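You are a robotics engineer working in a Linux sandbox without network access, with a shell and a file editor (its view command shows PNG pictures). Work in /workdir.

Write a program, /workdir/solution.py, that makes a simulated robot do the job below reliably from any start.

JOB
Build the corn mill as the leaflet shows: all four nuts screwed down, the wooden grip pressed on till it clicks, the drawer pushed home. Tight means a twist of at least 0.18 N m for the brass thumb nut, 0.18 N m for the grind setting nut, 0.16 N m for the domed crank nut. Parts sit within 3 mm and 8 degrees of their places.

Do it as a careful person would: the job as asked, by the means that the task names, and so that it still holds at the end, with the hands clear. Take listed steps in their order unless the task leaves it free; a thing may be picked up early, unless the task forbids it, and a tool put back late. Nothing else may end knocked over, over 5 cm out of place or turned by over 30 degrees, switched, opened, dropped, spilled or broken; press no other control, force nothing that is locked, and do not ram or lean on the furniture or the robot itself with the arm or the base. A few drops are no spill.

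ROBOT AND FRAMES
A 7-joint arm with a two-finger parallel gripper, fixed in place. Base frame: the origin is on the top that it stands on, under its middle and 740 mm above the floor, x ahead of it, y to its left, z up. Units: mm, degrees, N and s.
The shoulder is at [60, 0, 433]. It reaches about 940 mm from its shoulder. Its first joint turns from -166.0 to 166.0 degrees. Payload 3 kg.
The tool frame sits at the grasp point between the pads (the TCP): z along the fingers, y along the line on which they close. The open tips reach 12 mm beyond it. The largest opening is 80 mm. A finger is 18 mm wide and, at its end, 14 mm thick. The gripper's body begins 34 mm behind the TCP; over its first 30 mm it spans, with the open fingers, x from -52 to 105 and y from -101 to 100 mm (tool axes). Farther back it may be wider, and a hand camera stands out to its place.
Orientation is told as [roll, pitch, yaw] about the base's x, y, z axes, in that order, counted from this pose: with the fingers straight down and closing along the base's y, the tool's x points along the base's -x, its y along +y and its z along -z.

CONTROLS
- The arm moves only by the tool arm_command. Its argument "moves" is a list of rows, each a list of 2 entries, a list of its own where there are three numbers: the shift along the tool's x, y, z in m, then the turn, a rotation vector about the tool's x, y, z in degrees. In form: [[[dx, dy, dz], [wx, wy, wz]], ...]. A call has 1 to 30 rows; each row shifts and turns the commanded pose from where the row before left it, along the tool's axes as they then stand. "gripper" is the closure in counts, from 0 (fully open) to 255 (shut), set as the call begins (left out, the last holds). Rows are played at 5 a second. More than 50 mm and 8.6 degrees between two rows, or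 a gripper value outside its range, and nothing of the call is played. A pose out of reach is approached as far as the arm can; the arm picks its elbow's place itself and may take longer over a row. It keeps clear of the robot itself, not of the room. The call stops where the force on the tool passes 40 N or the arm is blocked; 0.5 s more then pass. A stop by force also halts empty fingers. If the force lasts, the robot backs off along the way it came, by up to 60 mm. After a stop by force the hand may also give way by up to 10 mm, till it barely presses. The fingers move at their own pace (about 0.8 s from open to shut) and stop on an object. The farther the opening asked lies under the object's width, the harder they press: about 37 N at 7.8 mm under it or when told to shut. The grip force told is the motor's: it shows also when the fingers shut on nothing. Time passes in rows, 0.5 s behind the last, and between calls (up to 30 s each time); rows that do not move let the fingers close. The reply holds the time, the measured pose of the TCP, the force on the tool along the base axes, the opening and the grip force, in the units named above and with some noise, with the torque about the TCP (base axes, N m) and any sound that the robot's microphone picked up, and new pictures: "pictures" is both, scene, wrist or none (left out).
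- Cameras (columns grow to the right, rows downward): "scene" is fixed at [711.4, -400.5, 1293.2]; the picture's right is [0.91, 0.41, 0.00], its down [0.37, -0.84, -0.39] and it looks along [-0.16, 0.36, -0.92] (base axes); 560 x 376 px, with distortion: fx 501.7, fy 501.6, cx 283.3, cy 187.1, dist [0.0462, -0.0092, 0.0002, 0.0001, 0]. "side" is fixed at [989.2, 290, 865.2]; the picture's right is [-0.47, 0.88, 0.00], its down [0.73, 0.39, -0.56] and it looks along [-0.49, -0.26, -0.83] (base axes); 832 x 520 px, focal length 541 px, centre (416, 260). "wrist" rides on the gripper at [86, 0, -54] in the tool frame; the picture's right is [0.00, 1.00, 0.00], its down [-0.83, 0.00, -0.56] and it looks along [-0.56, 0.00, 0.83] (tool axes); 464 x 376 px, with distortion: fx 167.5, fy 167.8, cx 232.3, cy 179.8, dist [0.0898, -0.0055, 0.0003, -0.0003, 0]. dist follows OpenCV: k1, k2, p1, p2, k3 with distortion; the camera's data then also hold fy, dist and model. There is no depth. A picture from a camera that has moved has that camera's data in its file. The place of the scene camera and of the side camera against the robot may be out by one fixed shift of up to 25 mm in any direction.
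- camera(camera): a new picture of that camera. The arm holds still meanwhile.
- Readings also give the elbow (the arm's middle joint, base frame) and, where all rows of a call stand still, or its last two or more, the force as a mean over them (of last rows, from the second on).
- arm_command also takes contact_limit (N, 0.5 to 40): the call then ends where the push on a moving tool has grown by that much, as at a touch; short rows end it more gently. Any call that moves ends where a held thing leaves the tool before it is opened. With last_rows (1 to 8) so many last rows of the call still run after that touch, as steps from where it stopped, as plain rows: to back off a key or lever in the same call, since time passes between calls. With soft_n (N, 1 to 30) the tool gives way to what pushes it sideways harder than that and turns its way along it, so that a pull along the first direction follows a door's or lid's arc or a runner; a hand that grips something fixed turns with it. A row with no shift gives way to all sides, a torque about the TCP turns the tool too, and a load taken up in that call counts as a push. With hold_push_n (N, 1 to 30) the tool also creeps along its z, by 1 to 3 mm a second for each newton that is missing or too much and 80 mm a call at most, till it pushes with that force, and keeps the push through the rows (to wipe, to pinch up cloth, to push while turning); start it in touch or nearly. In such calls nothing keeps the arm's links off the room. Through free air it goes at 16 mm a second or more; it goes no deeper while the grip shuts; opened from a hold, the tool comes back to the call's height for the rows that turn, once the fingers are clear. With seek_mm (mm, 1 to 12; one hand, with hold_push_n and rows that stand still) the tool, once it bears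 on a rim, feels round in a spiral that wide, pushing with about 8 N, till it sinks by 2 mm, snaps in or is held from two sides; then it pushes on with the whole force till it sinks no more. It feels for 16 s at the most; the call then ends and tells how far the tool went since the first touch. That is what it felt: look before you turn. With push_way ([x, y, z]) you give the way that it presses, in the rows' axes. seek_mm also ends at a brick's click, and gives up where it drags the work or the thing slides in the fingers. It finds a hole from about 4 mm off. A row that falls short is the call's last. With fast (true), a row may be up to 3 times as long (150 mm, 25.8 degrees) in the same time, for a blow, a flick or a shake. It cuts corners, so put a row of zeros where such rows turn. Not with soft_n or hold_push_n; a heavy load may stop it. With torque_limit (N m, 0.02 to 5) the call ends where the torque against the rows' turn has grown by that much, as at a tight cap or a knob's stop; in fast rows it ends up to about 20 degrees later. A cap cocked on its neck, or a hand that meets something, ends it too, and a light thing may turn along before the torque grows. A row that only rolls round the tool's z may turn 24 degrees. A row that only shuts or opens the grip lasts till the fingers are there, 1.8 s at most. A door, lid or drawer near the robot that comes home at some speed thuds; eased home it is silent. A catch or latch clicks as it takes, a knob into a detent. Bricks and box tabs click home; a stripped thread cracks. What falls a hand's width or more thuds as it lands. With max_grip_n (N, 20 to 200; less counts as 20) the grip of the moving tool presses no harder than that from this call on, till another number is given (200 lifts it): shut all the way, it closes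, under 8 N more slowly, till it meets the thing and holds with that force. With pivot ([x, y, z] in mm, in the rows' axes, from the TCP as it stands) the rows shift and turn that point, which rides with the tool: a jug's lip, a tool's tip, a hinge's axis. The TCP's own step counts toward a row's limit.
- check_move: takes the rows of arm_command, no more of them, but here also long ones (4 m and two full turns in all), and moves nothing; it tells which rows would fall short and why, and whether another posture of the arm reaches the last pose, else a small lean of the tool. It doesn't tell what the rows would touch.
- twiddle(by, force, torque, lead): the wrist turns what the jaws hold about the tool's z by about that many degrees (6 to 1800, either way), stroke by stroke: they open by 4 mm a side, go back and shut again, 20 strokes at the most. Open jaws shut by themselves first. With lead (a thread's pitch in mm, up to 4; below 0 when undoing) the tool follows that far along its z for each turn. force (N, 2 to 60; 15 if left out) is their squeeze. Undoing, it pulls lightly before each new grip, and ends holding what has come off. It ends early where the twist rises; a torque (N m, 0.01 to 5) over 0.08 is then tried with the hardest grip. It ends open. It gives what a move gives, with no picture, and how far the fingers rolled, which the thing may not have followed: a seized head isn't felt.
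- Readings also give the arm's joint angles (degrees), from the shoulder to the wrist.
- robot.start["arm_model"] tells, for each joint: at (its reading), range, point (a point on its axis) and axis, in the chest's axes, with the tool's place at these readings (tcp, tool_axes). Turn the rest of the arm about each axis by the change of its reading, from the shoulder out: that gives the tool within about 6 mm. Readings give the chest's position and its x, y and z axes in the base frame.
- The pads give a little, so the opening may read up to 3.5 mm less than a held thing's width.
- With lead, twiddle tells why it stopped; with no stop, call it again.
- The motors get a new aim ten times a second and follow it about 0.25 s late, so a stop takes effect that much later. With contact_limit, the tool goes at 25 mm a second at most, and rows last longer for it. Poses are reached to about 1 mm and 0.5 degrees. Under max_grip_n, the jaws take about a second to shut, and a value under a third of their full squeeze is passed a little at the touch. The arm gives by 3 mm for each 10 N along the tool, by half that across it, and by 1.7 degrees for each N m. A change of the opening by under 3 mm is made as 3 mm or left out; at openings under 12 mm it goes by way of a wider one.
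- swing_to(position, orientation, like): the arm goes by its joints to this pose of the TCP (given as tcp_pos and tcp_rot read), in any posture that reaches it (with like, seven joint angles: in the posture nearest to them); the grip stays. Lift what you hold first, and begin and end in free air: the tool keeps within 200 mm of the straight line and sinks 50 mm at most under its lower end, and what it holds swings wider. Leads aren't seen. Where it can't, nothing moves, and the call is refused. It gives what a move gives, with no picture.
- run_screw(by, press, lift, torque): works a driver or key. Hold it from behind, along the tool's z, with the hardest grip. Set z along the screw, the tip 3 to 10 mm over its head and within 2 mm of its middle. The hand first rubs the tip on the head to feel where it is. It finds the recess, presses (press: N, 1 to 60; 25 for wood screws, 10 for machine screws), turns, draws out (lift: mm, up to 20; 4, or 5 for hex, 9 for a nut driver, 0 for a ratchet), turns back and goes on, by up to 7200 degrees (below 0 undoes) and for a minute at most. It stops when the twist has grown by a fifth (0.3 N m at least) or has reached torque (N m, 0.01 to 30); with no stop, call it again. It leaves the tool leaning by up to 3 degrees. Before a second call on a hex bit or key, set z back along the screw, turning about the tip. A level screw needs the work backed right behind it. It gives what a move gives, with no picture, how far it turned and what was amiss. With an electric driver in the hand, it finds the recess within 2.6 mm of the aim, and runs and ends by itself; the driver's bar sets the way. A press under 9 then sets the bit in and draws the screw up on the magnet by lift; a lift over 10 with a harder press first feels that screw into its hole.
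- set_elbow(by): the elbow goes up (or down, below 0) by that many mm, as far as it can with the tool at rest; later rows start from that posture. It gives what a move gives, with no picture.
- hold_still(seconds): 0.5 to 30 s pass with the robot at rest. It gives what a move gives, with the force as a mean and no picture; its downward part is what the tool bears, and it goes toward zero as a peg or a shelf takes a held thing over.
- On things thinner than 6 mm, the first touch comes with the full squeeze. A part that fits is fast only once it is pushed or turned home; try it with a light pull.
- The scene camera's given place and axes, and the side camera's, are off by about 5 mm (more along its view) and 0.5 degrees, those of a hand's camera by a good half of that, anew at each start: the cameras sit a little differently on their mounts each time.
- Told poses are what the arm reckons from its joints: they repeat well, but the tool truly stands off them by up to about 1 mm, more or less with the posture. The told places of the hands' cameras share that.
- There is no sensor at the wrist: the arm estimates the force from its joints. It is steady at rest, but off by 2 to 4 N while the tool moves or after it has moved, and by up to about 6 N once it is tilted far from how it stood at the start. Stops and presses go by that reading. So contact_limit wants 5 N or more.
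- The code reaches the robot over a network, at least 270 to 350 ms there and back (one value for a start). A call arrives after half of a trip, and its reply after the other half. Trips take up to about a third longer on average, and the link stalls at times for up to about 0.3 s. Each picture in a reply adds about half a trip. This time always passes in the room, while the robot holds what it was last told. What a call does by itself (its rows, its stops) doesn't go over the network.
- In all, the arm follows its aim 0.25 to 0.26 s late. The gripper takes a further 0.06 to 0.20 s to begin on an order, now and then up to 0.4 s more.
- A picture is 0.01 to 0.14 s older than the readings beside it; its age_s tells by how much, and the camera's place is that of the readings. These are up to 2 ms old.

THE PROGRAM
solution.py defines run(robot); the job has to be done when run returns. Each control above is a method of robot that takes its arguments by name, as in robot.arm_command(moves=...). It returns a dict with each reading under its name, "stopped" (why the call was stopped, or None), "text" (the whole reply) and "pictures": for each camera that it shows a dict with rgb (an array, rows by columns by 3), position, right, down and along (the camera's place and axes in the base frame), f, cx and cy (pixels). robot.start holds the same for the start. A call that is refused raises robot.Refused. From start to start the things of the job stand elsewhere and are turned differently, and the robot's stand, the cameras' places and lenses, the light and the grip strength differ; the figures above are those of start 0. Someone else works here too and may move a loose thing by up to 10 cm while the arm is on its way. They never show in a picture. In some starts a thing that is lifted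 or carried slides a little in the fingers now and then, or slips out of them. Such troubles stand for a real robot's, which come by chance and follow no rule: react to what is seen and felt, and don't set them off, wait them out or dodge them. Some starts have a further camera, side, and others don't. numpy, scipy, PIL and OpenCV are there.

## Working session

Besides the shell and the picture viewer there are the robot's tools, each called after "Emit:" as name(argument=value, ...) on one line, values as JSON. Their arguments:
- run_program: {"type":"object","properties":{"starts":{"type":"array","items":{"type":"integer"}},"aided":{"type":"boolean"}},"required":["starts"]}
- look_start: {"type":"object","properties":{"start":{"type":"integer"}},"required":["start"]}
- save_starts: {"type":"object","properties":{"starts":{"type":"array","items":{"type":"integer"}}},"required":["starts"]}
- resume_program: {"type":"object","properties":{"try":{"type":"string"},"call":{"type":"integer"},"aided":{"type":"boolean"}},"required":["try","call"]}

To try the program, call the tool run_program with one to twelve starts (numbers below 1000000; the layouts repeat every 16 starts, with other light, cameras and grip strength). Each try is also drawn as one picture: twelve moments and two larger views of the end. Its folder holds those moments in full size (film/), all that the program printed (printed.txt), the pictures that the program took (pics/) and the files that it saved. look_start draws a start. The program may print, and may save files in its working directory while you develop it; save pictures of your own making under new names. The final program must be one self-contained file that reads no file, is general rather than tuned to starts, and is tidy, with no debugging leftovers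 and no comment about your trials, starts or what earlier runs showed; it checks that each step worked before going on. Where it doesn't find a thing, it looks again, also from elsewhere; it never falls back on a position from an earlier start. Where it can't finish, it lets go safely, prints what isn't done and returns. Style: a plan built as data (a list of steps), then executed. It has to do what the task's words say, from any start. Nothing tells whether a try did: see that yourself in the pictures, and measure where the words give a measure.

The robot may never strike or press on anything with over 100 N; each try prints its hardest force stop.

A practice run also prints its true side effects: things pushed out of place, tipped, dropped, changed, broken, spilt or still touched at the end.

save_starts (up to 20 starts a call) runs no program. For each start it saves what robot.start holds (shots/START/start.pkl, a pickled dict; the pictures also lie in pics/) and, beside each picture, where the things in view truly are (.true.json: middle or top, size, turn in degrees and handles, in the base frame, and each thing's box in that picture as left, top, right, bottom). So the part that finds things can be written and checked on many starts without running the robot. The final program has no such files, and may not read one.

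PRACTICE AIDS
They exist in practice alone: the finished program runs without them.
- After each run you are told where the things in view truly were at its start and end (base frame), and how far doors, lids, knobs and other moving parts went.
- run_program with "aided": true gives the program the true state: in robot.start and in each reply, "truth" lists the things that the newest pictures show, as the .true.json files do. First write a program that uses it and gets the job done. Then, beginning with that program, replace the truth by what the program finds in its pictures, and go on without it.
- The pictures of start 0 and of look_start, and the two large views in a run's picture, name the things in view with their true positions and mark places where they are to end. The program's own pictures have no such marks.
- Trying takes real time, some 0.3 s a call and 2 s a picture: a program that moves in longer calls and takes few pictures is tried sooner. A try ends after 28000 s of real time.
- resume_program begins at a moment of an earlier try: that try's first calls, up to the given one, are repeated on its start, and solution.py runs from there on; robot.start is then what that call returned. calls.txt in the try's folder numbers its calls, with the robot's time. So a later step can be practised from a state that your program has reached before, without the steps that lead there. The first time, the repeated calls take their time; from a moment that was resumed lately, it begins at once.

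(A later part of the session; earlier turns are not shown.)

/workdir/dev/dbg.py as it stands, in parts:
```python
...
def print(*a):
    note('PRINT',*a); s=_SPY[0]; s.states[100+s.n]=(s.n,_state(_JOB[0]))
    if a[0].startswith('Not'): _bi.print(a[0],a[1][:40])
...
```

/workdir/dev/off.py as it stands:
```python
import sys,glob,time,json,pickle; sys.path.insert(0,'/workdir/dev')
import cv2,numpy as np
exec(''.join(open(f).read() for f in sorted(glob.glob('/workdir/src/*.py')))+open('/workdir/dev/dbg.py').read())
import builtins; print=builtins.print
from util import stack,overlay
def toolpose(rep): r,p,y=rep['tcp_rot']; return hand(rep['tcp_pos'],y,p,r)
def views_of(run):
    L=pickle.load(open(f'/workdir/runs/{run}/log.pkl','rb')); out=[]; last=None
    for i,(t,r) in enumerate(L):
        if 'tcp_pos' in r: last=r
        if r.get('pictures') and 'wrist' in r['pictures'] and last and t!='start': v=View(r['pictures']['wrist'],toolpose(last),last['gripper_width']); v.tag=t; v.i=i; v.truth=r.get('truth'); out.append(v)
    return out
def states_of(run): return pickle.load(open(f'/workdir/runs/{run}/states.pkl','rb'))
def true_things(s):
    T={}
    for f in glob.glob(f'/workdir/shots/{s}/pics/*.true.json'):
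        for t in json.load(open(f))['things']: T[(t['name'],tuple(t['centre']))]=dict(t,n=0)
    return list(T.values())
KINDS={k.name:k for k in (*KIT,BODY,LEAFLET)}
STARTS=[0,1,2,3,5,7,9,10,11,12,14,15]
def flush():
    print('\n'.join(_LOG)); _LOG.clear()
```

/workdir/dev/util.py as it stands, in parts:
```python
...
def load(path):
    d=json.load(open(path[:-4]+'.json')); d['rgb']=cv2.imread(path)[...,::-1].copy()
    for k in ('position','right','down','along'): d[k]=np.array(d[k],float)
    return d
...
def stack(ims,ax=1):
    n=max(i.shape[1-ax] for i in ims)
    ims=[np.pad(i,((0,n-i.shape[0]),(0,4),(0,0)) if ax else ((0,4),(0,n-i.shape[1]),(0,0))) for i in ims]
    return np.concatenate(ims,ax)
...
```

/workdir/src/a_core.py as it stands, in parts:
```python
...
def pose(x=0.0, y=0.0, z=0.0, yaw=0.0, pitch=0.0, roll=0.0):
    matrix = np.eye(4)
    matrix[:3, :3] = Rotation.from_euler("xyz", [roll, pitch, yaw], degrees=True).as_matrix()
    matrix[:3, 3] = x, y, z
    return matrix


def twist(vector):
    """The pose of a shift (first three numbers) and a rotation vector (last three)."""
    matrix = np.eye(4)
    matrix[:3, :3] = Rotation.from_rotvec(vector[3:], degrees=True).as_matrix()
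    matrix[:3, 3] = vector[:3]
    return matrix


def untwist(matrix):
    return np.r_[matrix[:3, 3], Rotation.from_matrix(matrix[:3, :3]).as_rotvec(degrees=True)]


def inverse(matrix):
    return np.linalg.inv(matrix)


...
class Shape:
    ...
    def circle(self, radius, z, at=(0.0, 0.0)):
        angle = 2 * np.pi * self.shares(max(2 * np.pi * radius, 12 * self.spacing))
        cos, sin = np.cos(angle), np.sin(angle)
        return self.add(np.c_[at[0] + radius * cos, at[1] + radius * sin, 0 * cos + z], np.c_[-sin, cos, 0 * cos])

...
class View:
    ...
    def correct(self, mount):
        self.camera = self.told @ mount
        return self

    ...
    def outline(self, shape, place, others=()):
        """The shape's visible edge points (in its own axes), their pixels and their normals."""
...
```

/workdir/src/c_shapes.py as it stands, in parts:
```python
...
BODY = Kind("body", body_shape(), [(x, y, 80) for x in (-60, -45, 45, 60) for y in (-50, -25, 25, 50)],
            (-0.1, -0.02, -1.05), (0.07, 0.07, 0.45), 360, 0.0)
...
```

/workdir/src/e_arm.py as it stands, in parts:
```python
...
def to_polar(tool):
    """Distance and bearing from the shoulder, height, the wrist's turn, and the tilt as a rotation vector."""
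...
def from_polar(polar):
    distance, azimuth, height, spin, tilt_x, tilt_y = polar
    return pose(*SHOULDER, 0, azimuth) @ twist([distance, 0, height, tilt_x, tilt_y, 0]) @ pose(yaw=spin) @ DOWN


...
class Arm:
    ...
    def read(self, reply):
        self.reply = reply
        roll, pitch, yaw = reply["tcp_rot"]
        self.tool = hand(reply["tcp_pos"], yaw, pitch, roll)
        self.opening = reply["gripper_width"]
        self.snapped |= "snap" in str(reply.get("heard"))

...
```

```bash
cd /workdir && free -m; cat /sys/fs/cgroup/memory.max /sys/fs/cgroup/memory.peak /sys/fs/cgroup/memory.events 2>/dev/null; dmesg 2>/dev/null | tail -5; cat dev/t7.py; df -h /workdir | tail -1
```

```text
               total        used        free      shared  buff/cache   available
Mem:            3984         349        3605          13         252        3634
Swap:              0           0           0
exec(open('/workdir/dev/off.py').read())
class S: n=0
for run in sys.argv[1:]:
    s=int(run.split('start')[1])%16; _SPY[0]=S(); S.truth=true_things(s); b=Bench(None)
    if run.startswith('010'):
        B,b.mount=pickle.load(open('cal010.pkl','rb'))[s]; V=[v.correct(b.mount) for v in views_of(run) if v.tag in('far','cal','near')]
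    else:
        st=states_of(run)[1][1]; B,b.mount=st['parts'][0][1],st['mount']; V=[v.correct(b.mount) for v in views_of(run) if v.tag.startswith('find')][1:]
    b.mill=Part(BODY,B,True); b.parts=[b.mill]; b.find_leaflet(V); _LOG.clear(); t=time.time()
    b.take_stock(V); print(run,len(_LOG),f'{time.time()-t:.0f}s',[l[6:] for l in _LOG if float(l.split(' TRUE')[0].split()[-1])<.5 or np.abs(eval(l.split('TRUE')[1].split()[0])).max()>2.5],flush=True)
/dev/vda        252G  3.6G   78G   5% /
```

```bash
cd /workdir && awk '/^== 6 /{p=1} p' runs/020_start106/log.txt | grep -v -E '^landed|camera camera|check_move|every row' | cut -c1-190 | head -60
```

```text
== 6 put the hopper on its studs cpu38
hold 48 0 7 [729.0,-57.0,57.0,38.0,0.0,0.0] 0.0 to [474.0,-62.0,161.0,31.0,0.0,0.0] [0.0,0.0,118.0] yaw 0.0 lean 0.0
#103 arm15 gripper=204 t251 p[459.2,-610.4,126.9] r[0.2,0.1,-18.4] F[-1.4,-0.2,-1.6] M0.13 w16.4 g0.1 j7 -55 ez522
sight hopper 0.68 [0.9,-0.4,0.0,0.0,0.0,-0.3] TRUE[1.7,-0.8,0.0] y1
#105 arm3 gripper=204 t254 p[459.2,-610.4,89.3] r[-0.2,-0.2,-18.8] F[-0.9,-0.7,0.2] M0.14 w16.4 g0.1 j7 -55 ez498
sight hopper 0.71 [-0.1,-0.0,0.0,0.0,0.0,0.0] TRUE[1.6,-0.8,0.0] y1
#107 arm10 contact_limit=8 t258 p[458.7,-609.7,57.6] r[-0.2,-0.1,-18.3] F[0.3,0.3,-0.8] M0.18 w16.4 g0.1 j7 -55 ez476
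#108 arm1 gripper=255 t260 p[458.7,-609.8,57.8] r[0.2,0.2,-18.4] F[-0.1,-0.5,0.7] M0.07 w3.2 g33.1 j7 -55 ez475
held 3.2 [0.0,0.0,-0.6,0.1,0.3,-0.2]
#109 arm4  t261 p[458.6,-609.8,75.3] r[0.2,-0.1,-18.3] F[-0.6,-1.9,-2.8] M0.08 w3.2 g33.3 j7 -56 ez486
#110 arm11  t264 p[284.6,-415.9,250.4] r[0.2,0.3,-31.0] F[-0.5,-0.6,-2.8] M0.07 w3.1 g32.7 j7 -42 ez736
in hand 0.75 [0.1,-0.4,-0.7,-0.5,-0.3,0.3] TRUE[1.5,-0.1,-2.6] y1 tilt1 TRUE[1.2,-0.4,-1.9] y1 tilt1
sight mill 0.62 [0.9,0.2,0.0,0.0,0.0,1.3] TRUE[1.3,-0.6,0.0] y-1
#112 arm2  t268 p[282.9,-416.7,250.9] r[-0.4,0.3,-30.0] F[-1.2,-1.5,-2.4] M0.05 w3.1 g33.4 j7 -42 ez736
#113 arm30 contact_limit=6 t275 p[282.3,-417.0,190.9] r[-0.5,0.0,-29.9] F[0.1,1.0,-2.6] M0.11 w3.1 g32.8 j7 -54 ez707
#114 arm8 contact_limit=6 t277 p[282.8,-417.1,174.6] r[-0.5,0.0,-30.0] F[-0.3,0.8,-3.3] M0.22 w3.1 g33.1 j7 -57 ez698
lower [-0.9,0.2,130.6] yaw -0.1 lean 0.2 TRUE[1.4,0.7,-0.6] y1
in hand 0.68 [0.1,-0.4,-0.2,0.0,-0.0,-0.0] TRUE[1.4,0.7,-0.6] y1 TRUE[1.2,0.5,-0.4] y1
sight mill 0.43 [0.1,-0.2,0.0,0.0,0.0,0.3] TRUE[1.2,-0.8,0.0] y-2
#116 arm2  t280 p[281.8,-417.3,175.1] r[-0.3,0.0,-29.4] F[-0.2,0.4,-3.9] M0.18 w3.1 g33.1 j7 -57 ez699
#117 arm7 contact_limit=6 t282 p[282.6,-417.1,169.9] r[-0.4,0.0,-29.4] F[-1.6,-0.8,-1.7] M0.12 w3.1 g33.3 j7 -58 ez696
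     > stopped in row 5: the force on the tool changed by as much as was asked; the commanded pose now lies on the row's line,as far along as the tool got
lower [-1.2,-0.1,125.6] yaw 0.2 lean 0.1 TRUE[0.9,-0.4,0.4] y0
#118 arm2 contact_limit=15 t284 p[282.0,-416.9,174.9] r[-0.3,0.0,-29.5] F[-0.8,-1.6,-2.7] M-0.06 w3.1 g33.1 j7 -57 ez699
in hand 0.68 [-0.1,0.3,-0.0,0.2,-0.0,0.1] TRUE[1.5,0.3,-0.6] y0 TRUE[1.7,0.6,-0.5] y0
sight mill 0.45 [0.3,0.4,0.0,0.0,0.0,-0.0] TRUE[1.7,-0.9,0.0] y-1
#120 arm2  t287 p[282.0,-415.7,175.1] r[-0.3,0.0,-29.4] F[-0.1,-1.4,-5.0] M-0.01 w3.1 g32.9 j7 -57 ez699
#121 arm7 contact_limit=6 t289 p[282.2,-415.6,170.2] r[-0.4,-0.1,-29.4] F[-0.1,-0.7,-2.3] M0.08 w3.1 g32.9 j7 -58 ez696
     > stopped in row 5: the force on the tool changed by as much as was asked; the commanded pose now lies on the row's line,as far along as the tool got
lower [-0.2,-0.6,125.9] yaw 0.2 lean 0.2 TRUE[1.4,0.4,0.1] y0
#122 arm2 contact_limit=15 t290 p[281.9,-415.8,174.7] r[-0.2,-0.1,-29.9] F[-0.8,0.5,-3.0] M-0.01 w3.1 g32.5 j7 -57 ez699
in hand 0.68 [0.2,-0.2,0.2,-0.1,-0.1,0.1] TRUE[1.0,0.3,-0.3] y1 TRUE[1.0,0.0,-0.5] y1
sight mill 0.44 [-0.2,-0.4,0.0,0.0,0.0,-0.1] TRUE[1.3,-0.9,0.0] y-1
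#124 arm2  t293 p[281.1,-416.9,175.0] r[-0.2,-0.1,-29.9] F[-0.1,0.6,-3.4] M-0.02 w3.1 g33.4 j7 -57 ez699
#125 arm7 contact_limit=6 t295 p[281.7,-417.4,168.1] r[-0.4,-0.5,-30.3] F[-0.4,-2.1,-2.2] M0.03 w3.1 g33.1 j7 -58 ez695
     > stopped in row 6: the force on the tool changed by as much as was asked; the commanded pose now lies on the row's line,as far along as the tool got
lower [-0.8,1.1,124.0] yaw -0.5 lean 0.4 TRUE[0.2,0.8,-4.0] y1 tilt2
#126 arm3 contact_limit=15 t297 p[281.5,-416.6,174.6] r[-0.3,-0.4,-30.4] F[1.0,-0.3,-1.7] M0.02 w3.1 g33.1 j7 -57 ez699
in hand 0.65 [0.9,1.0,0.4,1.1,-1.5,0.3] TRUE[0.5,0.8,-2.4] y1 tilt2 TRUE[1.8,0.5,-2.9] y1 tilt2
sight mill 0.42 [-0.4,0.1,0.0,0.0,0.0,0.0] TRUE[1.2,-0.6,0.0] y-1
#128 arm2  t300 p[282.4,-415.6,175.5] r[-0.2,-2.1,-30.4] F[-0.6,-0.3,-3.3] M0.06 w2.9 g33.1 j7 -59 ez701
#129 arm7 contact_limit=6 t303 p[282.7,-415.4,165.4] r[-0.5,-2.3,-30.6] F[-1.8,1.2,-1.6] M0.13 w2.9 g33.0 j7 -60 ez696
     > stopped in row 7: the force on the tool changed by as much as was asked; the commanded pose now lies on the row's line,as far along as the tool got
lower [0.7,-0.3,121.8] yaw -0.5 lean 0.5 TRUE[1.6,0.1,-4.8] y1 tilt3
#130 arm4 contact_limit=15 t304 p[283.6,-415.3,174.4] r[-0.2,-2.1,-30.5] F[-1.8,-0.4,-2.3] M-0.04 w2.9 g33.4 j7 -59 ez701
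in hand 0.72 [-1.2,-1.4,-0.5,-1.7,2.3,0.4] TRUE[1.6,-0.3,-5.6] y1 tilt3 TRUE[-0.1,0.1,-5.0] y1 tilt3
sight mill 0.45 [0.2,-0.1,0.0,0.0,0.0,-0.7] TRUE[1.1,-0.8,0.0] y-1
#132 arm3  t308 p[283.9,-416.3,173.7] r[-0.7,0.5,-31.3] F[0.1,-1.0,-2.5] M0.07 w2.9 g32.6 j7 -54 ez698
#133 arm6 contact_limit=6 t310 p[284.0,-415.8,164.8] r[-0.6,0.6,-31.4] F[-1.3,1.1,-2.2] M0.09 w2.9 g32.8 j7 -56 ez693
     > stopped in row 6: the force on the tool changed by as much as was asked; the commanded pose now lies on the row's line,as far along as the tool got
lower [0.8,-1.0,120.7] yaw -0.1 lean 0.3 TRUE[2.0,-0.6,-3.7] y0 tilt3
#134 arm1 gripper=204 t312 p[284.3,-416.6,164.9] r[-0.7,0.6,-31.4] F[0.2,0.3,0.4] M0.05 w16.0 g0.1 j7 -56 ez692
#135 arm4  t314 p[285.0,-416.2,234.6] r[-0.6,0.6,-31.4] F[-1.1,-0.2,-1.3] M-0.09 w16.0 g0.1 j7 -43 ez729
#136 arm6 gripper=0 t316 p[200.4,-418.6,245.8] r[0.3,0.2,-31.3] F[-1.3,-0.6,0.3] M0.09 w79.9 g0.0 j7 -46 ez745
sight mill 0.52 [-1.1,0.2,0.0,0.0,0.0,-0.9] TRUE[0.8,0.3,0.0] y0
seat hopper 0.31 [0.6,-0.7,-1.8,3.3,1.2,-1.1] TRUE[4.2,5.7,-8.0] y1 tilt13
#138 arm18  t326 p[260.8,-455.1,174.9] r[-0.1,-0.4,-126.1] F[-1.1,0.4,-0.3] M0.17 w79.9 g0.0 j7 28 ez675
     > stopped in row 18: the force on the tool passed its limit at 40 N (the readings are from after the stop); the commanded pose is now the measured one
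PRINT put the hopper on its studs: the arm did not get there (stopped in row 18: the force on the tool passed its limit at 40 N (the readings are from after the stop); the commanded pose is 
#139 arm3  t327 p[260.9,-455.1,175.1] r[-0.1,-0.3,-126.1] F[-1.2,0.5,-0.3] M0.18 w79.9 g0.0 j7 28 ez675
```

```bash
cd /workdir && python3 - <<'E'
import glob,re
for f in sorted(glob.glob('runs/020*/log.txt')):
    yaw=0; out=[]; step=None; tries=0
    for l in open(f):
        if l.startswith('== '): step=int(l.split()[1]); out.append(f'|{step}:') if step<10 else 0
        if l.startswith('sight mill') and step<10:
            p=l.split(); d=eval(p[3]); yaw+=d[5]; out.append(f'{yaw:.1f}({p[2][1:]})' if step==6 else f'{yaw:.1f}')
        if l.startswith('lower') and step==6: tries+=1
    print(f[14:17],tries-1,' '.join(out))
E
tail -n 32 runs/020_start106/log.txt | cut -c1-160
```

```text
101 1 |0: |1: -0.1 -0.6 |2: -0.2 |3: 0.1 0.0 |4: -0.1 0.2 |5: 0.1 0.0 |6: 0.1(.67) -0.2(.59) 0.3(.56) |7: 0.1 -0.1 |8: 0.0 -0.3 |9: -0.2 0.0
103 1 |0: |1: -0.1 0.1 -0.1 0.0 |2: -2.8 |3: -2.9 -3.0 |4: -3.8 -2.8 |5: -2.9 -3.0 |6: -2.9(.58) -3.0(.41) -3.1(.35) |7: -2.9 -3.1 |8: -2.9 -3.1 |9: -3.4 -3.3
105 1 |0: |1: 0.0 0.2 |2: -0.1 |3: -0.3 -0.2 |4: -0.9 -0.1 |5: -0.1 -0.2 |6: 0.1(.63) -0.1(.61) -0.2(.47) |7: 0.2 -0.3 |8: 0.0 -0.3 |9: -0.1 -0.1
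106 5 |0: |1: 0.1 0.1 |2: -0.1 |3: 0.2 -0.3 |4: 0.1 -0.2 |5: 0.0 -0.2 |6: 1.1(.62) 1.4(.43) 1.4(.45) 1.3(.44) 1.3(.42) 0.6(.45) -0.3(.52)
107 1 |0: |1: 0.7 0.3 |2: -0.0 |3: -0.0 -0.1 |4: 0.7 -0.2 |5: -0.1 -0.1 |6: -0.0(.73) -0.0(.67) -0.4(.62) |7: 0.1 -0.1 |8: -0.0 -0.1 |9: -0.1 0.1
108 1 |0: |1: 0.1 0.1 |2: 0.2 |3: 0.0 0.0 |4: 0.1 -0.1 |5: -0.5 0.0 |6: 0.0(.64) 0.2(.53) 0.1(.47) |7: 0.1 0.0 |8: 0.0 -0.1 |9: 0.4 -0.2
110 1 |0: |1: -0.1 0.0 |2: -0.3 |3: -0.1 -0.2 |4: -0.2 0.0 |5: -0.2 -0.2 |6: 0.3(.75) 0.5(.53) -0.2(.64) |7: -0.1 -0.3 |8: -0.2 -0.1 |9:
111 1 |0: |1: 0.1 0.2 |2: -0.2 |3: -0.1 -0.2 |4: 0.0 0.0 |5: -0.2 -0.2 |6: -0.1(.73) -0.2(.59) -0.1(.6) |7: -0.1 -0.1 |8: -0.1 -0.3 |9: 0.1 0.1
96/ 1 |0: |1: -0.2 -0.1 |2: -0.2 |3: 0.0 -0.1 |4: -0.2 0.0 |5: 0.0 -0.1 |6: 0.0(.65) -0.1(.58) -0.2(.62) |7: 0.0 -0.2 |8: -0.1 -0.2 |9: 0.0 -0.3
98/ 1 |0: |1: 0.0 -0.2 |2: -0.1 |3: 0.0 0.0 |4: -1.0 0.0 |5: 0.0 0.0 |6: 0.7(.68) 0.7(.55) -0.2(.72) |7: -0.3 -0.0 |8: -0.1 -0.4 |9: -1.1 -0.1
99/ 1 |0: |1: 0.0 0.0 |2: -0.1 |3: -0.1 -0.1 |4: -0.1 -0.1 |5: -0.1 -0.2 |6: -0.1(.79) -0.1(.55) -0.2(.66) |7: -0.2 -0.2 |8: -0.2 -0.4 |9: -0.4 -0.4
landed [0.1,0.0,-0.1] [-0.0,-0.0,-0.1]
#143 arm15  t337 p[278.8,-494.6,380.5] r[0.0,-0.1,-21.1] F[-2.1,-2.3,-0.6] M0.01 w79.9 g0.0 j7 -48 ez746
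landed [0.6,-0.7,0.5] [-0.0,-0.1,-0.1]
#144 set0 by=120 t339 p[278.8,-494.6,380.6] r[0.0,-0.1,-21.2] F[-1.9,-2.0,-0.5] M0.0 w79.9 g0.0 j7 -48 ez746
     > out of reach,approached as far as the arm can: row 1
#145 swi0 position=[278.8,-494.6,380.6] orientation=[0.0,-0.1,-21.2] like=[-66.16,0.0,0.0,125.0,0.0,35.0,-45.0] t342 p[278.9,-494.6,380.7] r[0.0,-0.1,-21.2] F[-
Traceback (most recent call last):
  File "solution.py",line 1822,in run
    try: _run(s); s.states[99]=(s.n,_state(_JOB[0]))
         ~~~~^^^
  File "solution.py",line 1750,in run
    if not carry_out(job,step):
           ~~~~~~~~~^^^^^^^^^^^
  File "solution.py",line 1739,in carry_out
    if tries(job,step.name,lambda: step.action(job,step)):
       ~~~~~^^^^^^^^^^^^^^^^^^^^^^^^^^^^^^^^^^^^^^^^^^^^^^^^
  File "solution.py",line 1728,in tries
    action()
    ~~~~~~^^
  File "solution.py",line 1739,in <lambda>
    if tries(job,step.name,lambda: step.action(job,step)):
                                     ~~~~~~~~~~~^^^^^^^^^^^
  File "solution.py",line 1550,in put_on_studs
    target = job.fetch(step)
  File "solution.py",line 1406,in fetch
    part = self.bench.loose(step.kind)
  File "solution.py",line 1101,in loose
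    part = min((part for part in self.parts if part.kind is kind and not part.fitted),
ValueError: min() iterable argument is empty

#146 camera camera=wrist
```

```bash
cd /workdir && cat dev/util.py | head -40; cat > dev/t25.py <<'E'
exec(open('/workdir/dev/off.py').read())
run='020_start106'; st=states_of(run)[6][1]; V={v.i:v.correct(st['mount']) for v in views_of(run)}; M=st['parts'][0][1]
ims=[]
for i in (111,115):
    v=V[i]; im=cv2.resize((255*(v.rgb[...,::-1]/255.)**.7).astype(np.uint8),None,fx=3,fy=3,interpolation=cv2.INTER_CUBIC)
    for p in v.outline(BODY.shape,M)[2]: cv2.circle(im,tuple(((p+.5)*3).astype(int)),1,(0,255,0),-1)
    ims.append(im[250:1000,250:1150])
cv2.imwrite('/workdir/dev/t.png',stack(ims))
E
python3 dev/t25.py
```

```text
import cv2,numpy as np,json,pickle
def load(path):
    d=json.load(open(path[:-4]+'.json')); d['rgb']=cv2.imread(path)[...,::-1].copy()
    for k in ('position','right','down','along'): d[k]=np.array(d[k],float)
    return d
def proj(pic,P):
    Q=(P-pic['position'])@np.array([pic['right'],pic['down'],pic['along']]).T
    x,y=Q[...,0]/Q[...,2],Q[...,1]/Q[...,2]
    k1,k2,p1,p2,k3=pic.get('dist',[0]*5); r2=x*x+y*y; g=1+r2*(k1+r2*(k2+r2*k3))
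    return np.stack([pic['f']*(x*g+2*p1*x*y+p2*(r2+2*x*x))+pic['cx'],pic.get('fy',pic['f'])*(y*g+p1*(r2+2*y*y)+2*p2*x*y)+pic['cy']],-1)
def frame(x,y,yaw,z=0):
    c,s=np.cos(np.radians(yaw)),np.sin(np.radians(yaw)); T=np.eye(4); T[:2,:2]=[[c,-s],[s,c]]; T[:3,3]=x,y,z; return T
def rect(pic,T,ax,val,ur,vr,sc=4,gamma=.6,grid=10,pj=None):
    """plane ax=val in frame T; u,v the remaining axes; v up"""
    u=np.arange(ur[0],ur[1],1/sc); v=np.arange(vr[1],vr[0],-1/sc); U,V=np.meshgrid(u,v)
    c=[U,V]; c.insert(ax,U*0+val); P=np.stack(c,-1)@T[:3,:3].T+T[:3,3]
    uv=(proj(pic,P) if pj is None else pj(P.reshape(-1,3)).reshape(*U.shape,2)).astype(np.float32)
    im=cv2.remap(pic['rgb'][...,::-1],uv[...,0],uv[...,1],cv2.INTER_CUBIC)
    im=(255*(im/255.)**gamma).astype(np.uint8).copy()
    for a in range(int(np.ceil(ur[0]/grid))*grid,int(ur[1]),grid):
        X=int(round((a-ur[0])*sc)); cv2.putText(im,str(a),(X-10,12),0,.35,(0,255,255),1)
        for b in range(int(np.ceil(vr[0]/grid))*grid,int(vr[1])+1,grid):
            Y=int(round((vr[1]-b)*sc)); cv2.circle(im,(X,Y),1,(255,255,0),-1)
    for b in range(int(np.ceil(vr[0]/grid))*grid,int(vr[1]),grid):
        cv2.putText(im,str(b),(1,int(round((vr[1]-b)*sc))+4),0,.35,(0,255,255),1)
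    return im
def stack(ims,ax=1):
    n=max(i.shape[1-ax] for i in ims)
    ims=[np.pad(i,((0,n-i.shape[0]),(0,4),(0,0)) if ax else ((0,4),(0,n-i.shape[1]),(0,0))) for i in ims]
    return np.concatenate(ims,ax)
exec(open('/workdir/src/a_core.py').read()); exec(open('/workdir/src/b_hand.py').read())
def toolpose(rep): 
    r,p,y=rep['tcp_rot']; return pose(*rep['tcp_pos'],y,p,r)@DOWN
def logviews(run,tags=None,upto=999):
    L=pickle.load(open(f'/workdir/runs/{run}/log.pkl','rb')); out=[]; last=None
    for i,e in enumerate(L[:upto]):
        t,r=e[:2]
        if 'tcp_pos' in r: last=r
        if r.get('pictures') and 'wrist' in r['pictures'] and (tags is None or t in tags):
            v=View(r['pictures']['wrist'],toolpose(last),last['gripper_width']); v.i=i; v.tag=t; out.append(v)
```

View /workdir/dev/t.png

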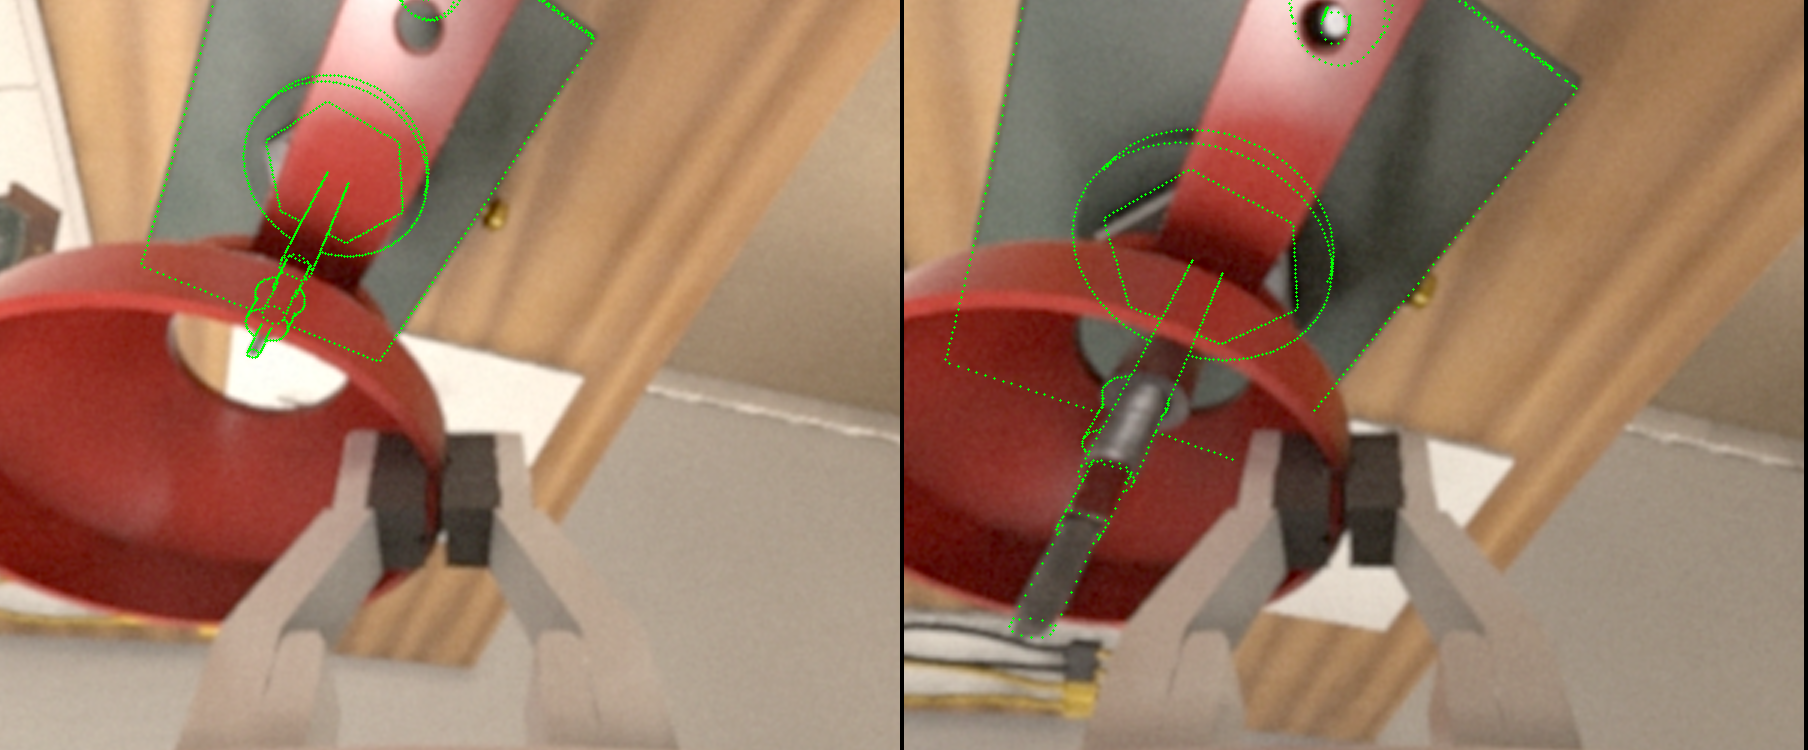

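```bash
cd /workdir && cat > dev/h.sh <<'E'
#!/bin/bash
# h.sh run step [width] : all moves of one step
awk -v s="== $2 " '/^== /{p=index($0,s)==1} p' /workdir/runs/$1/log.txt | grep -v -E '^landed|camera camera|check_move|every row' | sed -E 's/; the commanded pose.*//; s/ \(1 is at the shoulder\)//; s/the force on the tool changed by as much as was asked/contact/; s/np.float64//g' | cut -c1-${3:-170}
E
chmod +x dev/h.sh; dev/h.sh 020_start110 9 | grep -v "would fall short" | head -40; dev/h.sh 020_start110 9 | grep -c "would fall short";  python3 - <<'E'
import pickle
L=pickle.load(open('runs/020_start110/log.pkl','rb'))
for i,(t,r) in enumerate(L):
    if 'joint angles' in r and 'second' in t and i<240: print(i,r['joint angles'])
E
```

```text
== 9 set the second thumb nut on its stud cpu47
hold 114 9 38 [180.0,-12.0,24.0,42.0,-10.0,11.0] 0.0 to [589.0,-11.0,131.0,41.0,-10.0,11.0] [-83.1,0.0,115.0] yaw 180.0 lean 0.0
#203 arm13 gripper=134 t477 p[251.6,-28.9,91.5] r[0.1,15.1,29.8] F[-1.0,1.2,0.4] M0.09 w37.7 g0.0 j7 21 ez700
sight thumb nut 0.67 [-1.0,0.5,0.0,0.0,0.0,0.0] TRUE[0.6,0.2,0.0]
#205 arm3 gripper=134 t480 p[241.7,-34.2,54.8] r[-0.2,14.9,30.1] F[0.5,0.6,1.0] M-0.11 w37.7 g0.0 j7 32 ez617
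sight thumb nut 0.7 [-0.2,-0.1,0.0,0.0,0.0,0.0] TRUE[0.7,0.3,0.0]
#207 arm9 contact_limit=8 t483 p[234.5,-38.6,23.9] r[-0.2,14.9,30.1] F[-0.9,0.2,-0.7] M-0.12 w37.7 g0.1 j7 33 ez547
#208 arm1 gripper=255 t484 p[233.6,-38.1,23.8] r[0.3,15.1,30.2] F[-0.3,0.9,-0.6] M-0.05 w25.2 g30.4 j7 33 ez549
held 25.2 [0.4,0.2,0.2,-0.2,-0.2,-0.1]
#209 arm5  t486 p[234.4,-38.5,42.6] r[0.3,15.1,30.2] F[-0.4,-0.4,-3.4] M-0.16 w25.2 g31.0 j7 36 ez569
#210 arm15  t488 p[234.1,-37.5,66.6] r[0.3,15.1,30.2] F[-1.3,0.4,-2.0] M-0.17 w25.2 g31.3 j7 43 ez591
     > out of reach,approached as far as the arm can: row 1 (row 1: the arm would meet the robot's body; short by 15.0 mm and 0.0 degrees)
PRINT set the second thumb nut on its stud: the thumb nut did not get there
#211 arm3  t489 p[234.1,-37.8,66.5] r[0.3,15.1,30.2] F[-1.1,0.4,-1.9] M-0.17 w25.2 g31.0 j7 43 ez591
#212 arm3  t490 p[234.1,-37.8,66.5] r[0.3,15.1,30.2] F[-1.1,0.4,-1.8] M-0.17 w25.2 g31.2 j7 43 ez591
     > out of reach,approached as far as the arm can: row 1 (row 1: the arm would meet the robot's body; short by 15.0 mm and 0.0 degrees)
#213 arm2  t491 p[233.1,-38.9,43.9] r[0.3,15.1,30.2] F[-1.2,0.3,-0.5] M-0.12 w25.2 g31.4 j7 38 ez561
#214 arm11 contact_limit=6 t494 p[234.3,-38.0,23.6] r[0.3,15.1,30.2] F[-0.8,-1.3,-0.5] M-0.12 w25.2 g31.0 j7 34 ez547
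#215 arm1 gripper=134 t496 p[234.3,-38.1,23.4] r[0.3,15.1,29.7] F[-2.3,-1.7,-0.5] M-0.17 w38.5 g0.1 j7 34 ez548
#216 arm4  t498 p[249.5,-28.9,91.3] r[0.0,15.1,30.0] F[0.3,0.2,-1.1] M-0.12 w38.5 g0.1 j7 66 ez639
#217 arm29  t499 p[317.5,-39.7,175.3] r[0.1,14.8,29.9] F[0.6,0.5,0.4] M-0.08 w38.5 g0.1 j7 118 ez679
     > out of reach,approached as far as the arm can: row 5 (row 5: joint 6,7 at its end; short by 28.0 mm and 0.0 degrees)
#218 arm15 gripper=0 t502 p[328.2,-49.5,139.0] r[-5.5,5.6,-13.8] F[-0.2,-0.4,-0.3] M-0.01 w79.9 g0.0 j7 119 ez650
     > out of reach,approached as far as the arm can: row 7 (row 7: joint 6,7 at its end; short by 6.0 mm and 7.0 degrees)
#220 arm8 gripper=0 t505 p[343.1,-61.1,92.7] r[-0.1,0.3,37.7] F[-0.8,1.4,-1.8] M-0.05 w79.9 g0.1 j7 47 ez678
#222 arm16 gripper=0 t509 p[343.1,-61.3,93.5] r[0.0,-0.1,147.7] F[-1.7,1.3,0.0] M-0.02 w79.9 g0.1 j7 -25 ez668
make out thumb nut 0.35 [(0.76,2),(0.77,3),(0.76,3),(0.76,4),(0.76,3),(0.65,0)] col 0.8 [234.3,-38.0,6.3] yaw -0.0 lean 3.2 TRUE[0.7,0.0,1.7]
#224 arm7  t525 p[382.5,-70.1,260.5] r[-0.2,-0.1,148.0] F[0.4,1.2,0.2] M-0.04 w79.9 g0.0 j7 -183 ez744
hold 102 11 40 [179.0,-12.0,22.0,132.0,10.0,13.0] 0.0 to [589.0,-11.0,131.0,41.0,10.0,-11.0] [-83.1,0.0,115.0] yaw 90.0 lean 0.0
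#238 arm15 gripper=134 t535 p[247.4,-52.4,89.0] r[3.2,-15.6,119.1] F[-1.5,1.4,-0.4] M-0.05 w37.7 g0.1 j7 -174 ez700
sight thumb nut 0.72 [0.4,-0.3,0.5,-0.9,-2.1,-0.0] TRUE[0.3,0.3,1.2]
#240 arm3 gripper=134 t538 p[240.2,-44.3,53.9] r[1.7,-14.1,119.6] F[1.0,1.1,-2.0] M0.02 w37.7 g0.2 j7 -176 ez642
sight thumb nut 0.69 [0.3,0.1,0.2,0.6,-0.9,0.0] TRUE[-0.1,0.1,1.0]
make out thumb nut 0.33 [(0.74,1),(0.73,1),(0.74,1),(0.75,1),(0.73,1),(0.61,0)] col 0.78 [235.1,-38.1,7.0] yaw -49.5 lean 1.0 TRUE[-0.1,0.1,1.0]
#242 arm9 contact_limit=8 t555 p[235.3,-37.8,25.5] r[0.6,-14.1,119.9] F[-0.5,0.0,0.7] M-0.08 w37.7 g0.1 j7 -178 ez592
#243 arm1 gripper=255 t557 p[235.3,-37.7,25.5] r[0.6,-14.1,119.9] F[-0.8,0.1,0.7] M-0.07 w25.2 g31.0 j7 -178 ez592
held 25.2 [-0.0,0.0,-2.5,-0.0,0.0,-0.0]
#244 arm4  t558 p[235.3,-37.8,32.9] r[0.6,-14.1,119.9] F[-1.0,0.3,-1.6] M-0.12 w25.2 g31.0 j7 -177 ez604
     > out of reach,approached as far as the arm can: row 3 (row 3: the arm would meet the robot's body; short by 5.0 mm and 0.0 degrees)
#245 arm18  t559 p[235.3,-37.8,32.9] r[0.6,-14.1,119.9] F[-1.0,0.3,-1.6] M-0.12 w25.2 g30.9 j7 -177 ez604
20
203 [8.4, 21.3, -25.1, 170.5, -67.1, 2.0, 21.4]
205 [32.9, 44.1, -42.0, 165.5, -69.3, -20.9, 32.4]
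207 [38.3, 58.1, -41.3, 162.5, -62.2, -32.7, 32.8]
208 [37.6, 57.8, -41.1, 162.3, -63.2, -32.3, 33.1]
209 [39.3, 54.4, -44.9, 163.6, -69.2, -31.1, 36.5]
210 [43.2, 51.1, -50.9, 164.6, -78.7, -30.7, 43.4]
211 [43.2, 51.2, -50.9, 164.6, -78.7, -30.7, 43.3]
212 [43.2, 51.2, -50.9, 164.6, -78.7, -30.7, 43.3]
213 [41.5, 56.2, -46.3, 163.5, -70.2, -33.3, 38.4]
214 [38.1, 58.2, -41.4, 162.1, -63.7, -32.7, 33.8]
215 [37.7, 58.0, -41.3, 162.0, -63.8, -32.5, 34.1]
216 [40.0, 40.5, -50.6, 159.6, -103.8, -22.0, 66.1]
217 [41.5, 30.3, -50.6, 142.2, -153.2, -32.9, 118.3]
218 [44.2, 40.0, -61.7, 149.7, -115.5, -32.6, 118.7]
220 [-11.8, 27.2, -15.0, 151.3, -110.0, -6.9, 47.2]
222 [-9.9, 29.4, -11.7, 143.5, -142.8, -9.5, -24.7]
224 [-51.9, -24.4, 47.4, 166.8, 32.7, 34.8, -183.0]
238 [-39.0, 21.5, 25.7, 173.6, 40.6, 0.0, -173.9]
```

```bash
cd /workdir && dev/h.sh 020_start110 9 150 | grep "would fall short" | head -9; echo; dev/h.sh 020_start108 9 170 | grep -v "would fall" | head -12; echo;  dev/h.sh 020_start98 7 170 | grep -v "would fall" | grep -A14 "^held" | head -12; echo; grep -B8 -A3 "passed its limit" runs/020_start99/log.txt | cut -c1-200
```

```text
     > would fall short: row 13,14 (row 13: the arm would meet the robot's body; short by 34.0 mm and 0.0 degrees; no clear posture reaches the last p
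     > would fall short: row 13,14,15 (row 13: the arm would meet the robot's body; short by 30.0 mm and 0.0 degrees; no clear posture reaches the las
     > would fall short: row 14,15,16,17 (row 14: the arm would meet the robot's body; short by 10.0 mm and 0.0 degrees; no clear posture reaches the 
     > would fall short: row 9,10,11 (row 9: the arm would meet the robot's body; short by 30.0 mm and 0.0 degrees; no clear posture reaches the last 
     > would fall short: row 10,11,12 (row 10: the arm would meet the robot's body; short by 37.0 mm and 0.0 degrees; no clear posture reaches the las
     > would fall short: row 12,13 (row 12: the arm would meet the robot's body; short by 48.0 mm and 0.0 degrees; no clear posture reaches the last p
     > would fall short: row 13,14 (row 13: the arm would meet the robot's body; short by 48.0 mm and 0.0 degrees; no clear posture reaches the last p
     > would fall short: row 12,13,14,15 (row 12: joint 4,7 at its end; short by 57.0 mm and 0.0 degrees; another posture of the arm reaches the last 
     > would fall short: row 14,15,16 (row 14: the arm would meet the robot's body; short by 33.0 mm and 0.0 degrees; no clear posture reaches the las

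== 9 set the second thumb nut on its stud cpu52
hold 106 0 9 [228.0,-77.0,24.0,47.0,0.0,0.0] 0.0 to [630.0,-65.0,131.0,62.0,0.0,0.0] [-83.1,0.0,115.0] yaw -120.0 lean 0.0
#194 arm15 gripper=134 t474 p[113.9,-222.2,94.0] r[0.0,-0.2,-30.0] F[1.1,-0.6,-0.7] M-0.13 w38.2 g0.0 j7 -121 ez644
sight thumb nut 0.72 [-1.5,0.4,0.0,0.0,0.0,0.0] TRUE[1.1,-0.3,0.0]
#196 arm3 gripper=134 t476 p[111.6,-221.6,59.5] r[0.0,-0.2,-30.0] F[0.2,-0.4,1.2] M-0.21 w38.2 g0.1 j7 -125 ez599
     > out of reach,approached as far as the arm can: row 2 (row 2: the arm would meet the robot's body; short by 3.0 mm and 0.0 degrees)
sight thumb nut 0.8 [0.1,0.1,0.0,0.0,0.0,0.0] TRUE[1.0,-0.4,0.0]
#198 arm10 contact_limit=8 t478 p[111.5,-221.7,59.6] r[0.0,-0.2,-30.0] F[-0.1,-0.2,1.3] M-0.23 w38.2 g0.0 j7 -125 ez599
     > out of reach,approached as far as the arm can: row 1 (row 1: the arm would meet the robot's body; short by 4.0 mm and 0.0 degrees)
#199 arm1 gripper=134 t479 p[111.5,-221.7,59.6] r[0.0,-0.2,-30.0] F[-0.1,-0.2,1.3] M-0.22 w38.2 g0.0 j7 -125 ez599
PRINT set the second thumb nut on its stud: the jaws did not get hold of the thumb nut
#200 arm3  t480 p[111.5,-221.7,59.6] r[0.0,-0.2,-30.0] F[-0.1,-0.2,1.3] M-0.21 w38.2 g0.1 j7 -125 ez599

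held 24.6 [0.5,-0.0,-0.6,-0.1,0.0,0.1]
#169 arm13  t394 p[113.6,-267.2,94.5] r[-0.1,0.1,-32.9] F[1.1,-1.0,0.4] M0.02 w24.6 g32.3 j7 -103 ez480
#170 arm8  t396 p[151.2,-412.5,152.3] r[-0.1,0.0,-40.7] F[0.9,0.4,0.6] M0.01 w24.6 g31.6 j7 -87 ez371
     > out of reach,approached as far as the arm can: row 6 (row 6: joint 1,2 at its end; short by 17.0 mm and 1.0 degrees)
PRINT set the first thumb nut on its stud: the thumb nut did not get there
#171 arm3  t398 p[151.1,-412.3,152.0] r[-0.2,0.1,-40.7] F[1.0,0.3,0.6] M0.01 w24.6 g32.1 j7 -88 ez371
#172 arm7  t400 p[113.1,-266.8,81.2] r[-0.2,-0.1,-32.9] F[1.7,0.2,-0.5] M0.02 w24.6 g31.4 j7 -101 ez441
#173 arm3  t401 p[114.3,-266.8,44.7] r[-0.2,-0.1,-33.0] F[2.3,-1.1,-0.1] M0.21 w24.6 g32.3 j7 -102 ez422
#174 arm11 contact_limit=6 t404 p[114.3,-267.0,25.2] r[-0.2,-0.1,-33.0] F[0.1,-0.9,0.4] M0.13 w24.6 g32.0 j7 -102 ez411
#175 arm1 gripper=134 t406 p[114.3,-266.9,25.1] r[0.0,0.1,-32.9] F[-0.5,-0.7,0.0] M0.0 w37.7 g0.1 j7 -102 ez411
#176 arm4  t407 p[113.6,-266.7,94.7] r[0.1,0.1,-32.9] F[-1.0,0.5,0.7] M0.05 w37.7 g0.1 j7 -101 ez448
#177 arm29  t414 p[118.2,-284.4,72.0] r[0.0,-0.2,-138.5] F[0.1,1.9,0.1] M-0.01 w37.7 g0.1 j7 3 ez443

#147 arm8 contact_limit=8 t327 p[151.2,-416.3,124.0] r[-0.1,0.0,7.5] F[1.1,0.6,1.1] M0.04 w34.1 g0.1 j7 -84 ez696 N z115 y146
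#148 arm6 gripper=255 torque_limit=0.25 max_grip_n=200.0 t330 p[151.7,-416.1,123.9] r[-0.1,0.0,-103.1] F[5.1,0.7,0.8] M0.18 w25.4 g43.3 j7 1 ez691 N z115 y34
#149 arm7 gripper=147 max_grip_n=200 t333 p[150.7,-416.8,124.2] r[-0.1,0.3,7.6] F[0.1,1.6,0.1] M-0.03 w34.3 g0.1 j7 -84 ez696 N z115 y34
#150 arm6 gripper=255 torque_limit=0.25 max_grip_n=200.0 t336 p[151.7,-415.8,123.7] r[-0.1,0.2,-102.7] F[5.0,3.4,2.8] M0.14 w25.9 g42.7 j7 1 ez691 N z114 y-76
#151 arm7 gripper=147 max_grip_n=200 t339 p[150.4,-416.6,124.1] r[0.1,-0.1,7.6] F[1.0,0.6,-0.3] M0.05 w33.8 g0.0 j7 -84 ez696 N z114 y-76
#152 arm6 gripper=255 torque_limit=0.25 max_grip_n=200.0 t341 p[151.9,-415.3,123.8] r[0.1,0.0,-103.0] F[3.0,3.6,0.2] M0.05 w25.9 g43.2 j7 0 ez691 N z114 y173
#153 arm7 gripper=147 max_grip_n=200 t344 p[151.4,-415.9,123.9] r[0.1,0.3,7.7] F[0.2,-0.3,0.5] M0.06 w33.8 g0.0 j7 -84 ez696 N z114 y173
#154 arm6 gripper=255 torque_limit=0.25 max_grip_n=200.0 t345 p[151.5,-416.3,124.1] r[0.1,0.3,7.6] F[-0.1,-0.9,0.5] M0.05 w25.2 g42.9 j7 -84 ez696 N z114 y173
     > stopped in row 1: the force on the tool passed its limit at 40 N (the readings are from after the stop); the commanded pose is now the measured one
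#155 arm3 gripper=147 max_grip_n=200 t347 p[151.5,-416.2,124.1] r[0.1,0.3,7.5] F[-0.3,-0.4,0.3] M0.05 w33.6 g0.1 j7 -84 ez696 N z114 y173
#156 arm6 gripper=255 torque_limit=0.25 max_grip_n=200.0 t349 p[152.2,-415.1,124.5] r[0.0,-0.1,-103.1] F[5.3,4.8,1.6] M0.09 w24.5 g42.7 j7 0 ez692 N z114 y62
#157 arm7 gripper=147 max_grip_n=200 t352 p[151.1,-416.1,125.0] r[0.0,0.1,7.4] F[0.9,1.7,0.1] M0.06 w34.6 g0.0 j7 -84 ez697 N z114 y62
```

```bash
cd /workdir && cat > dev/t26.py <<'E'
exec(open('/workdir/dev/off.py').read())
from scipy.optimize import least_squares
A=pickle.load(open('/workdir/shots/0/start.pkl','rb'))['arm_model']
def fk(q):
    T=np.eye(4)
    for a,p,ax,at in zip(q,A['point'],A['axis'],A['at']): T=T@pose(*p)@twist(np.r_[0,0,0,np.array(ax)*(a-at)])@pose(*-np.array(p))
    E=np.eye(4); E[:3,:3]=np.array(A['tool_axes']).T; E[:3,3]=A['tcp']; return pose(z=433)@T@E
def ik(T):
    f=lambda x: untwist(inverse(T)@fk(np.r_[x[:2],0,x[2:]]))
    r=least_squares(f,[0,30,150,0,10,-45]); return np.r_[r.x[:2],0,r.x[2:]].round().astype(int).tolist()
if __name__=='__main__':
  for r in (140,180,230,280,350):
    print(r,[ik(from_polar([r,0,24,45,0,t]))[1:6:2] for t in (-15,0,15,30)])
  for f in sorted(glob.glob('/workdir/runs/020*/log.pkl')):
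    L=pickle.load(open(f,'rb')); g=0; out=[]
    for t,r in L:
        if 'joint angles' in r:
            if r['grasp_force']>10>g and r['tcp_pos'][2]<70:
                p=to_polar(toolpose(r)).round().astype(int); j=np.round(r['joint angles']).astype(int)
                if p[0]<270: out.append(f"r{p[0]} s{p[3]} t{p[4]},{p[5]} j3 {j[2]} j5 {j[4]} j6 {j[5]} ez{r['elbow'][2]:.0f}")
            g=r['grasp_force']
    print(f[23:26],min(r['elbow'][2] for t,r in L if 'elbow' in r),' | '.join(out))
E
python3 dev/t26.py
```

```text
140 [[77, 171, -83], [59, 175, -54], [45, 173, -23], [39, 167, 4]]
180 [[68, 170, -73], [52, 172, -44], [40, 169, -15], [37, 162, 11]]
230 [[59, 168, -62], [45, 168, -33], [37, 163, -6], [36, 155, 19]]
280 [[52, 164, -51], [41, 162, -24], [36, 157, 2], [37, 148, 25]]
350 [[47, 156, -38], [40, 153, -13], [37, 146, 12], [40, 136, 34]]
101 413.9 r213 s35 t0,0 j3 147 j5 131 j6 34 ez582 | r244 s60 t0,0 j3 140 j5 122 j6 37 ez575
103 401.2 r212 s36 t0,0 j3 -36 j5 129 j6 39 ez564 | r245 s31 t0,0 j3 140 j5 122 j6 37 ez578
105 403.9 r211 s36 t0,0 j3 147 j5 131 j6 34 ez580 | r244 s31 t0,0 j3 140 j5 122 j6 36 ez580
106 447.0 
107 425.0 r204 s40 t0,0 j3 146 j5 132 j6 37 ez570 | r246 s35 t0,0 j3 138 j5 121 j6 39 ez569
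108 418.0 r228 s17 t-4,12 j3 7 j5 -98 j6 12 ez625
110 431.8 r246 s38 t0,0 j3 -38 j5 123 j6 36 ez570 | r178 s43 t-10,11 j3 -41 j5 -63 j6 -32 ez549 | r179 s132 t10,10 j3 28 j5 35 j6 -24 ez592
111 426.2 r205 s47 t0,0 j3 -36 j5 131 j6 40 ez560 | r251 s41 t0,0 j3 137 j5 121 j6 41 ez561
96/ 475.1 r203 s34 t0,0 j3 -36 j5 131 j6 40 ez561 | r137 s159 t11,28 j3 11 j5 30 j6 3 ez626 | r241 s59 t0,0 j3 141 j5 124 j6 39 ez557 | r227 s-9 t0,0 j3 148 j5 126 j6 29 ez600 | r189 s41 t-10,11 j3 -11 j5 -113 j6 4 ez636
98/ 344.9 r175 s169 t3,15 j3 15 j5 26 j6 -17 ez615 | r243 s6 t-2,14 j3 -5 j5 -17 j6 -3 ez647 | r247 s39 t0,0 j3 -40 j5 121 j6 36 ez578
99/ 439.9 r233 s38 t0,0 j3 -37 j5 126 j6 37 ez568 | r170 s-13 t7,29 j3 5 j5 22 j6 10 ez636 | r242 s4 t-1,15 j3 -6 j5 -36 j6 -1 ez647 | r241 s39 t0,0 j3 -41 j5 122 j6 38 ez573
```

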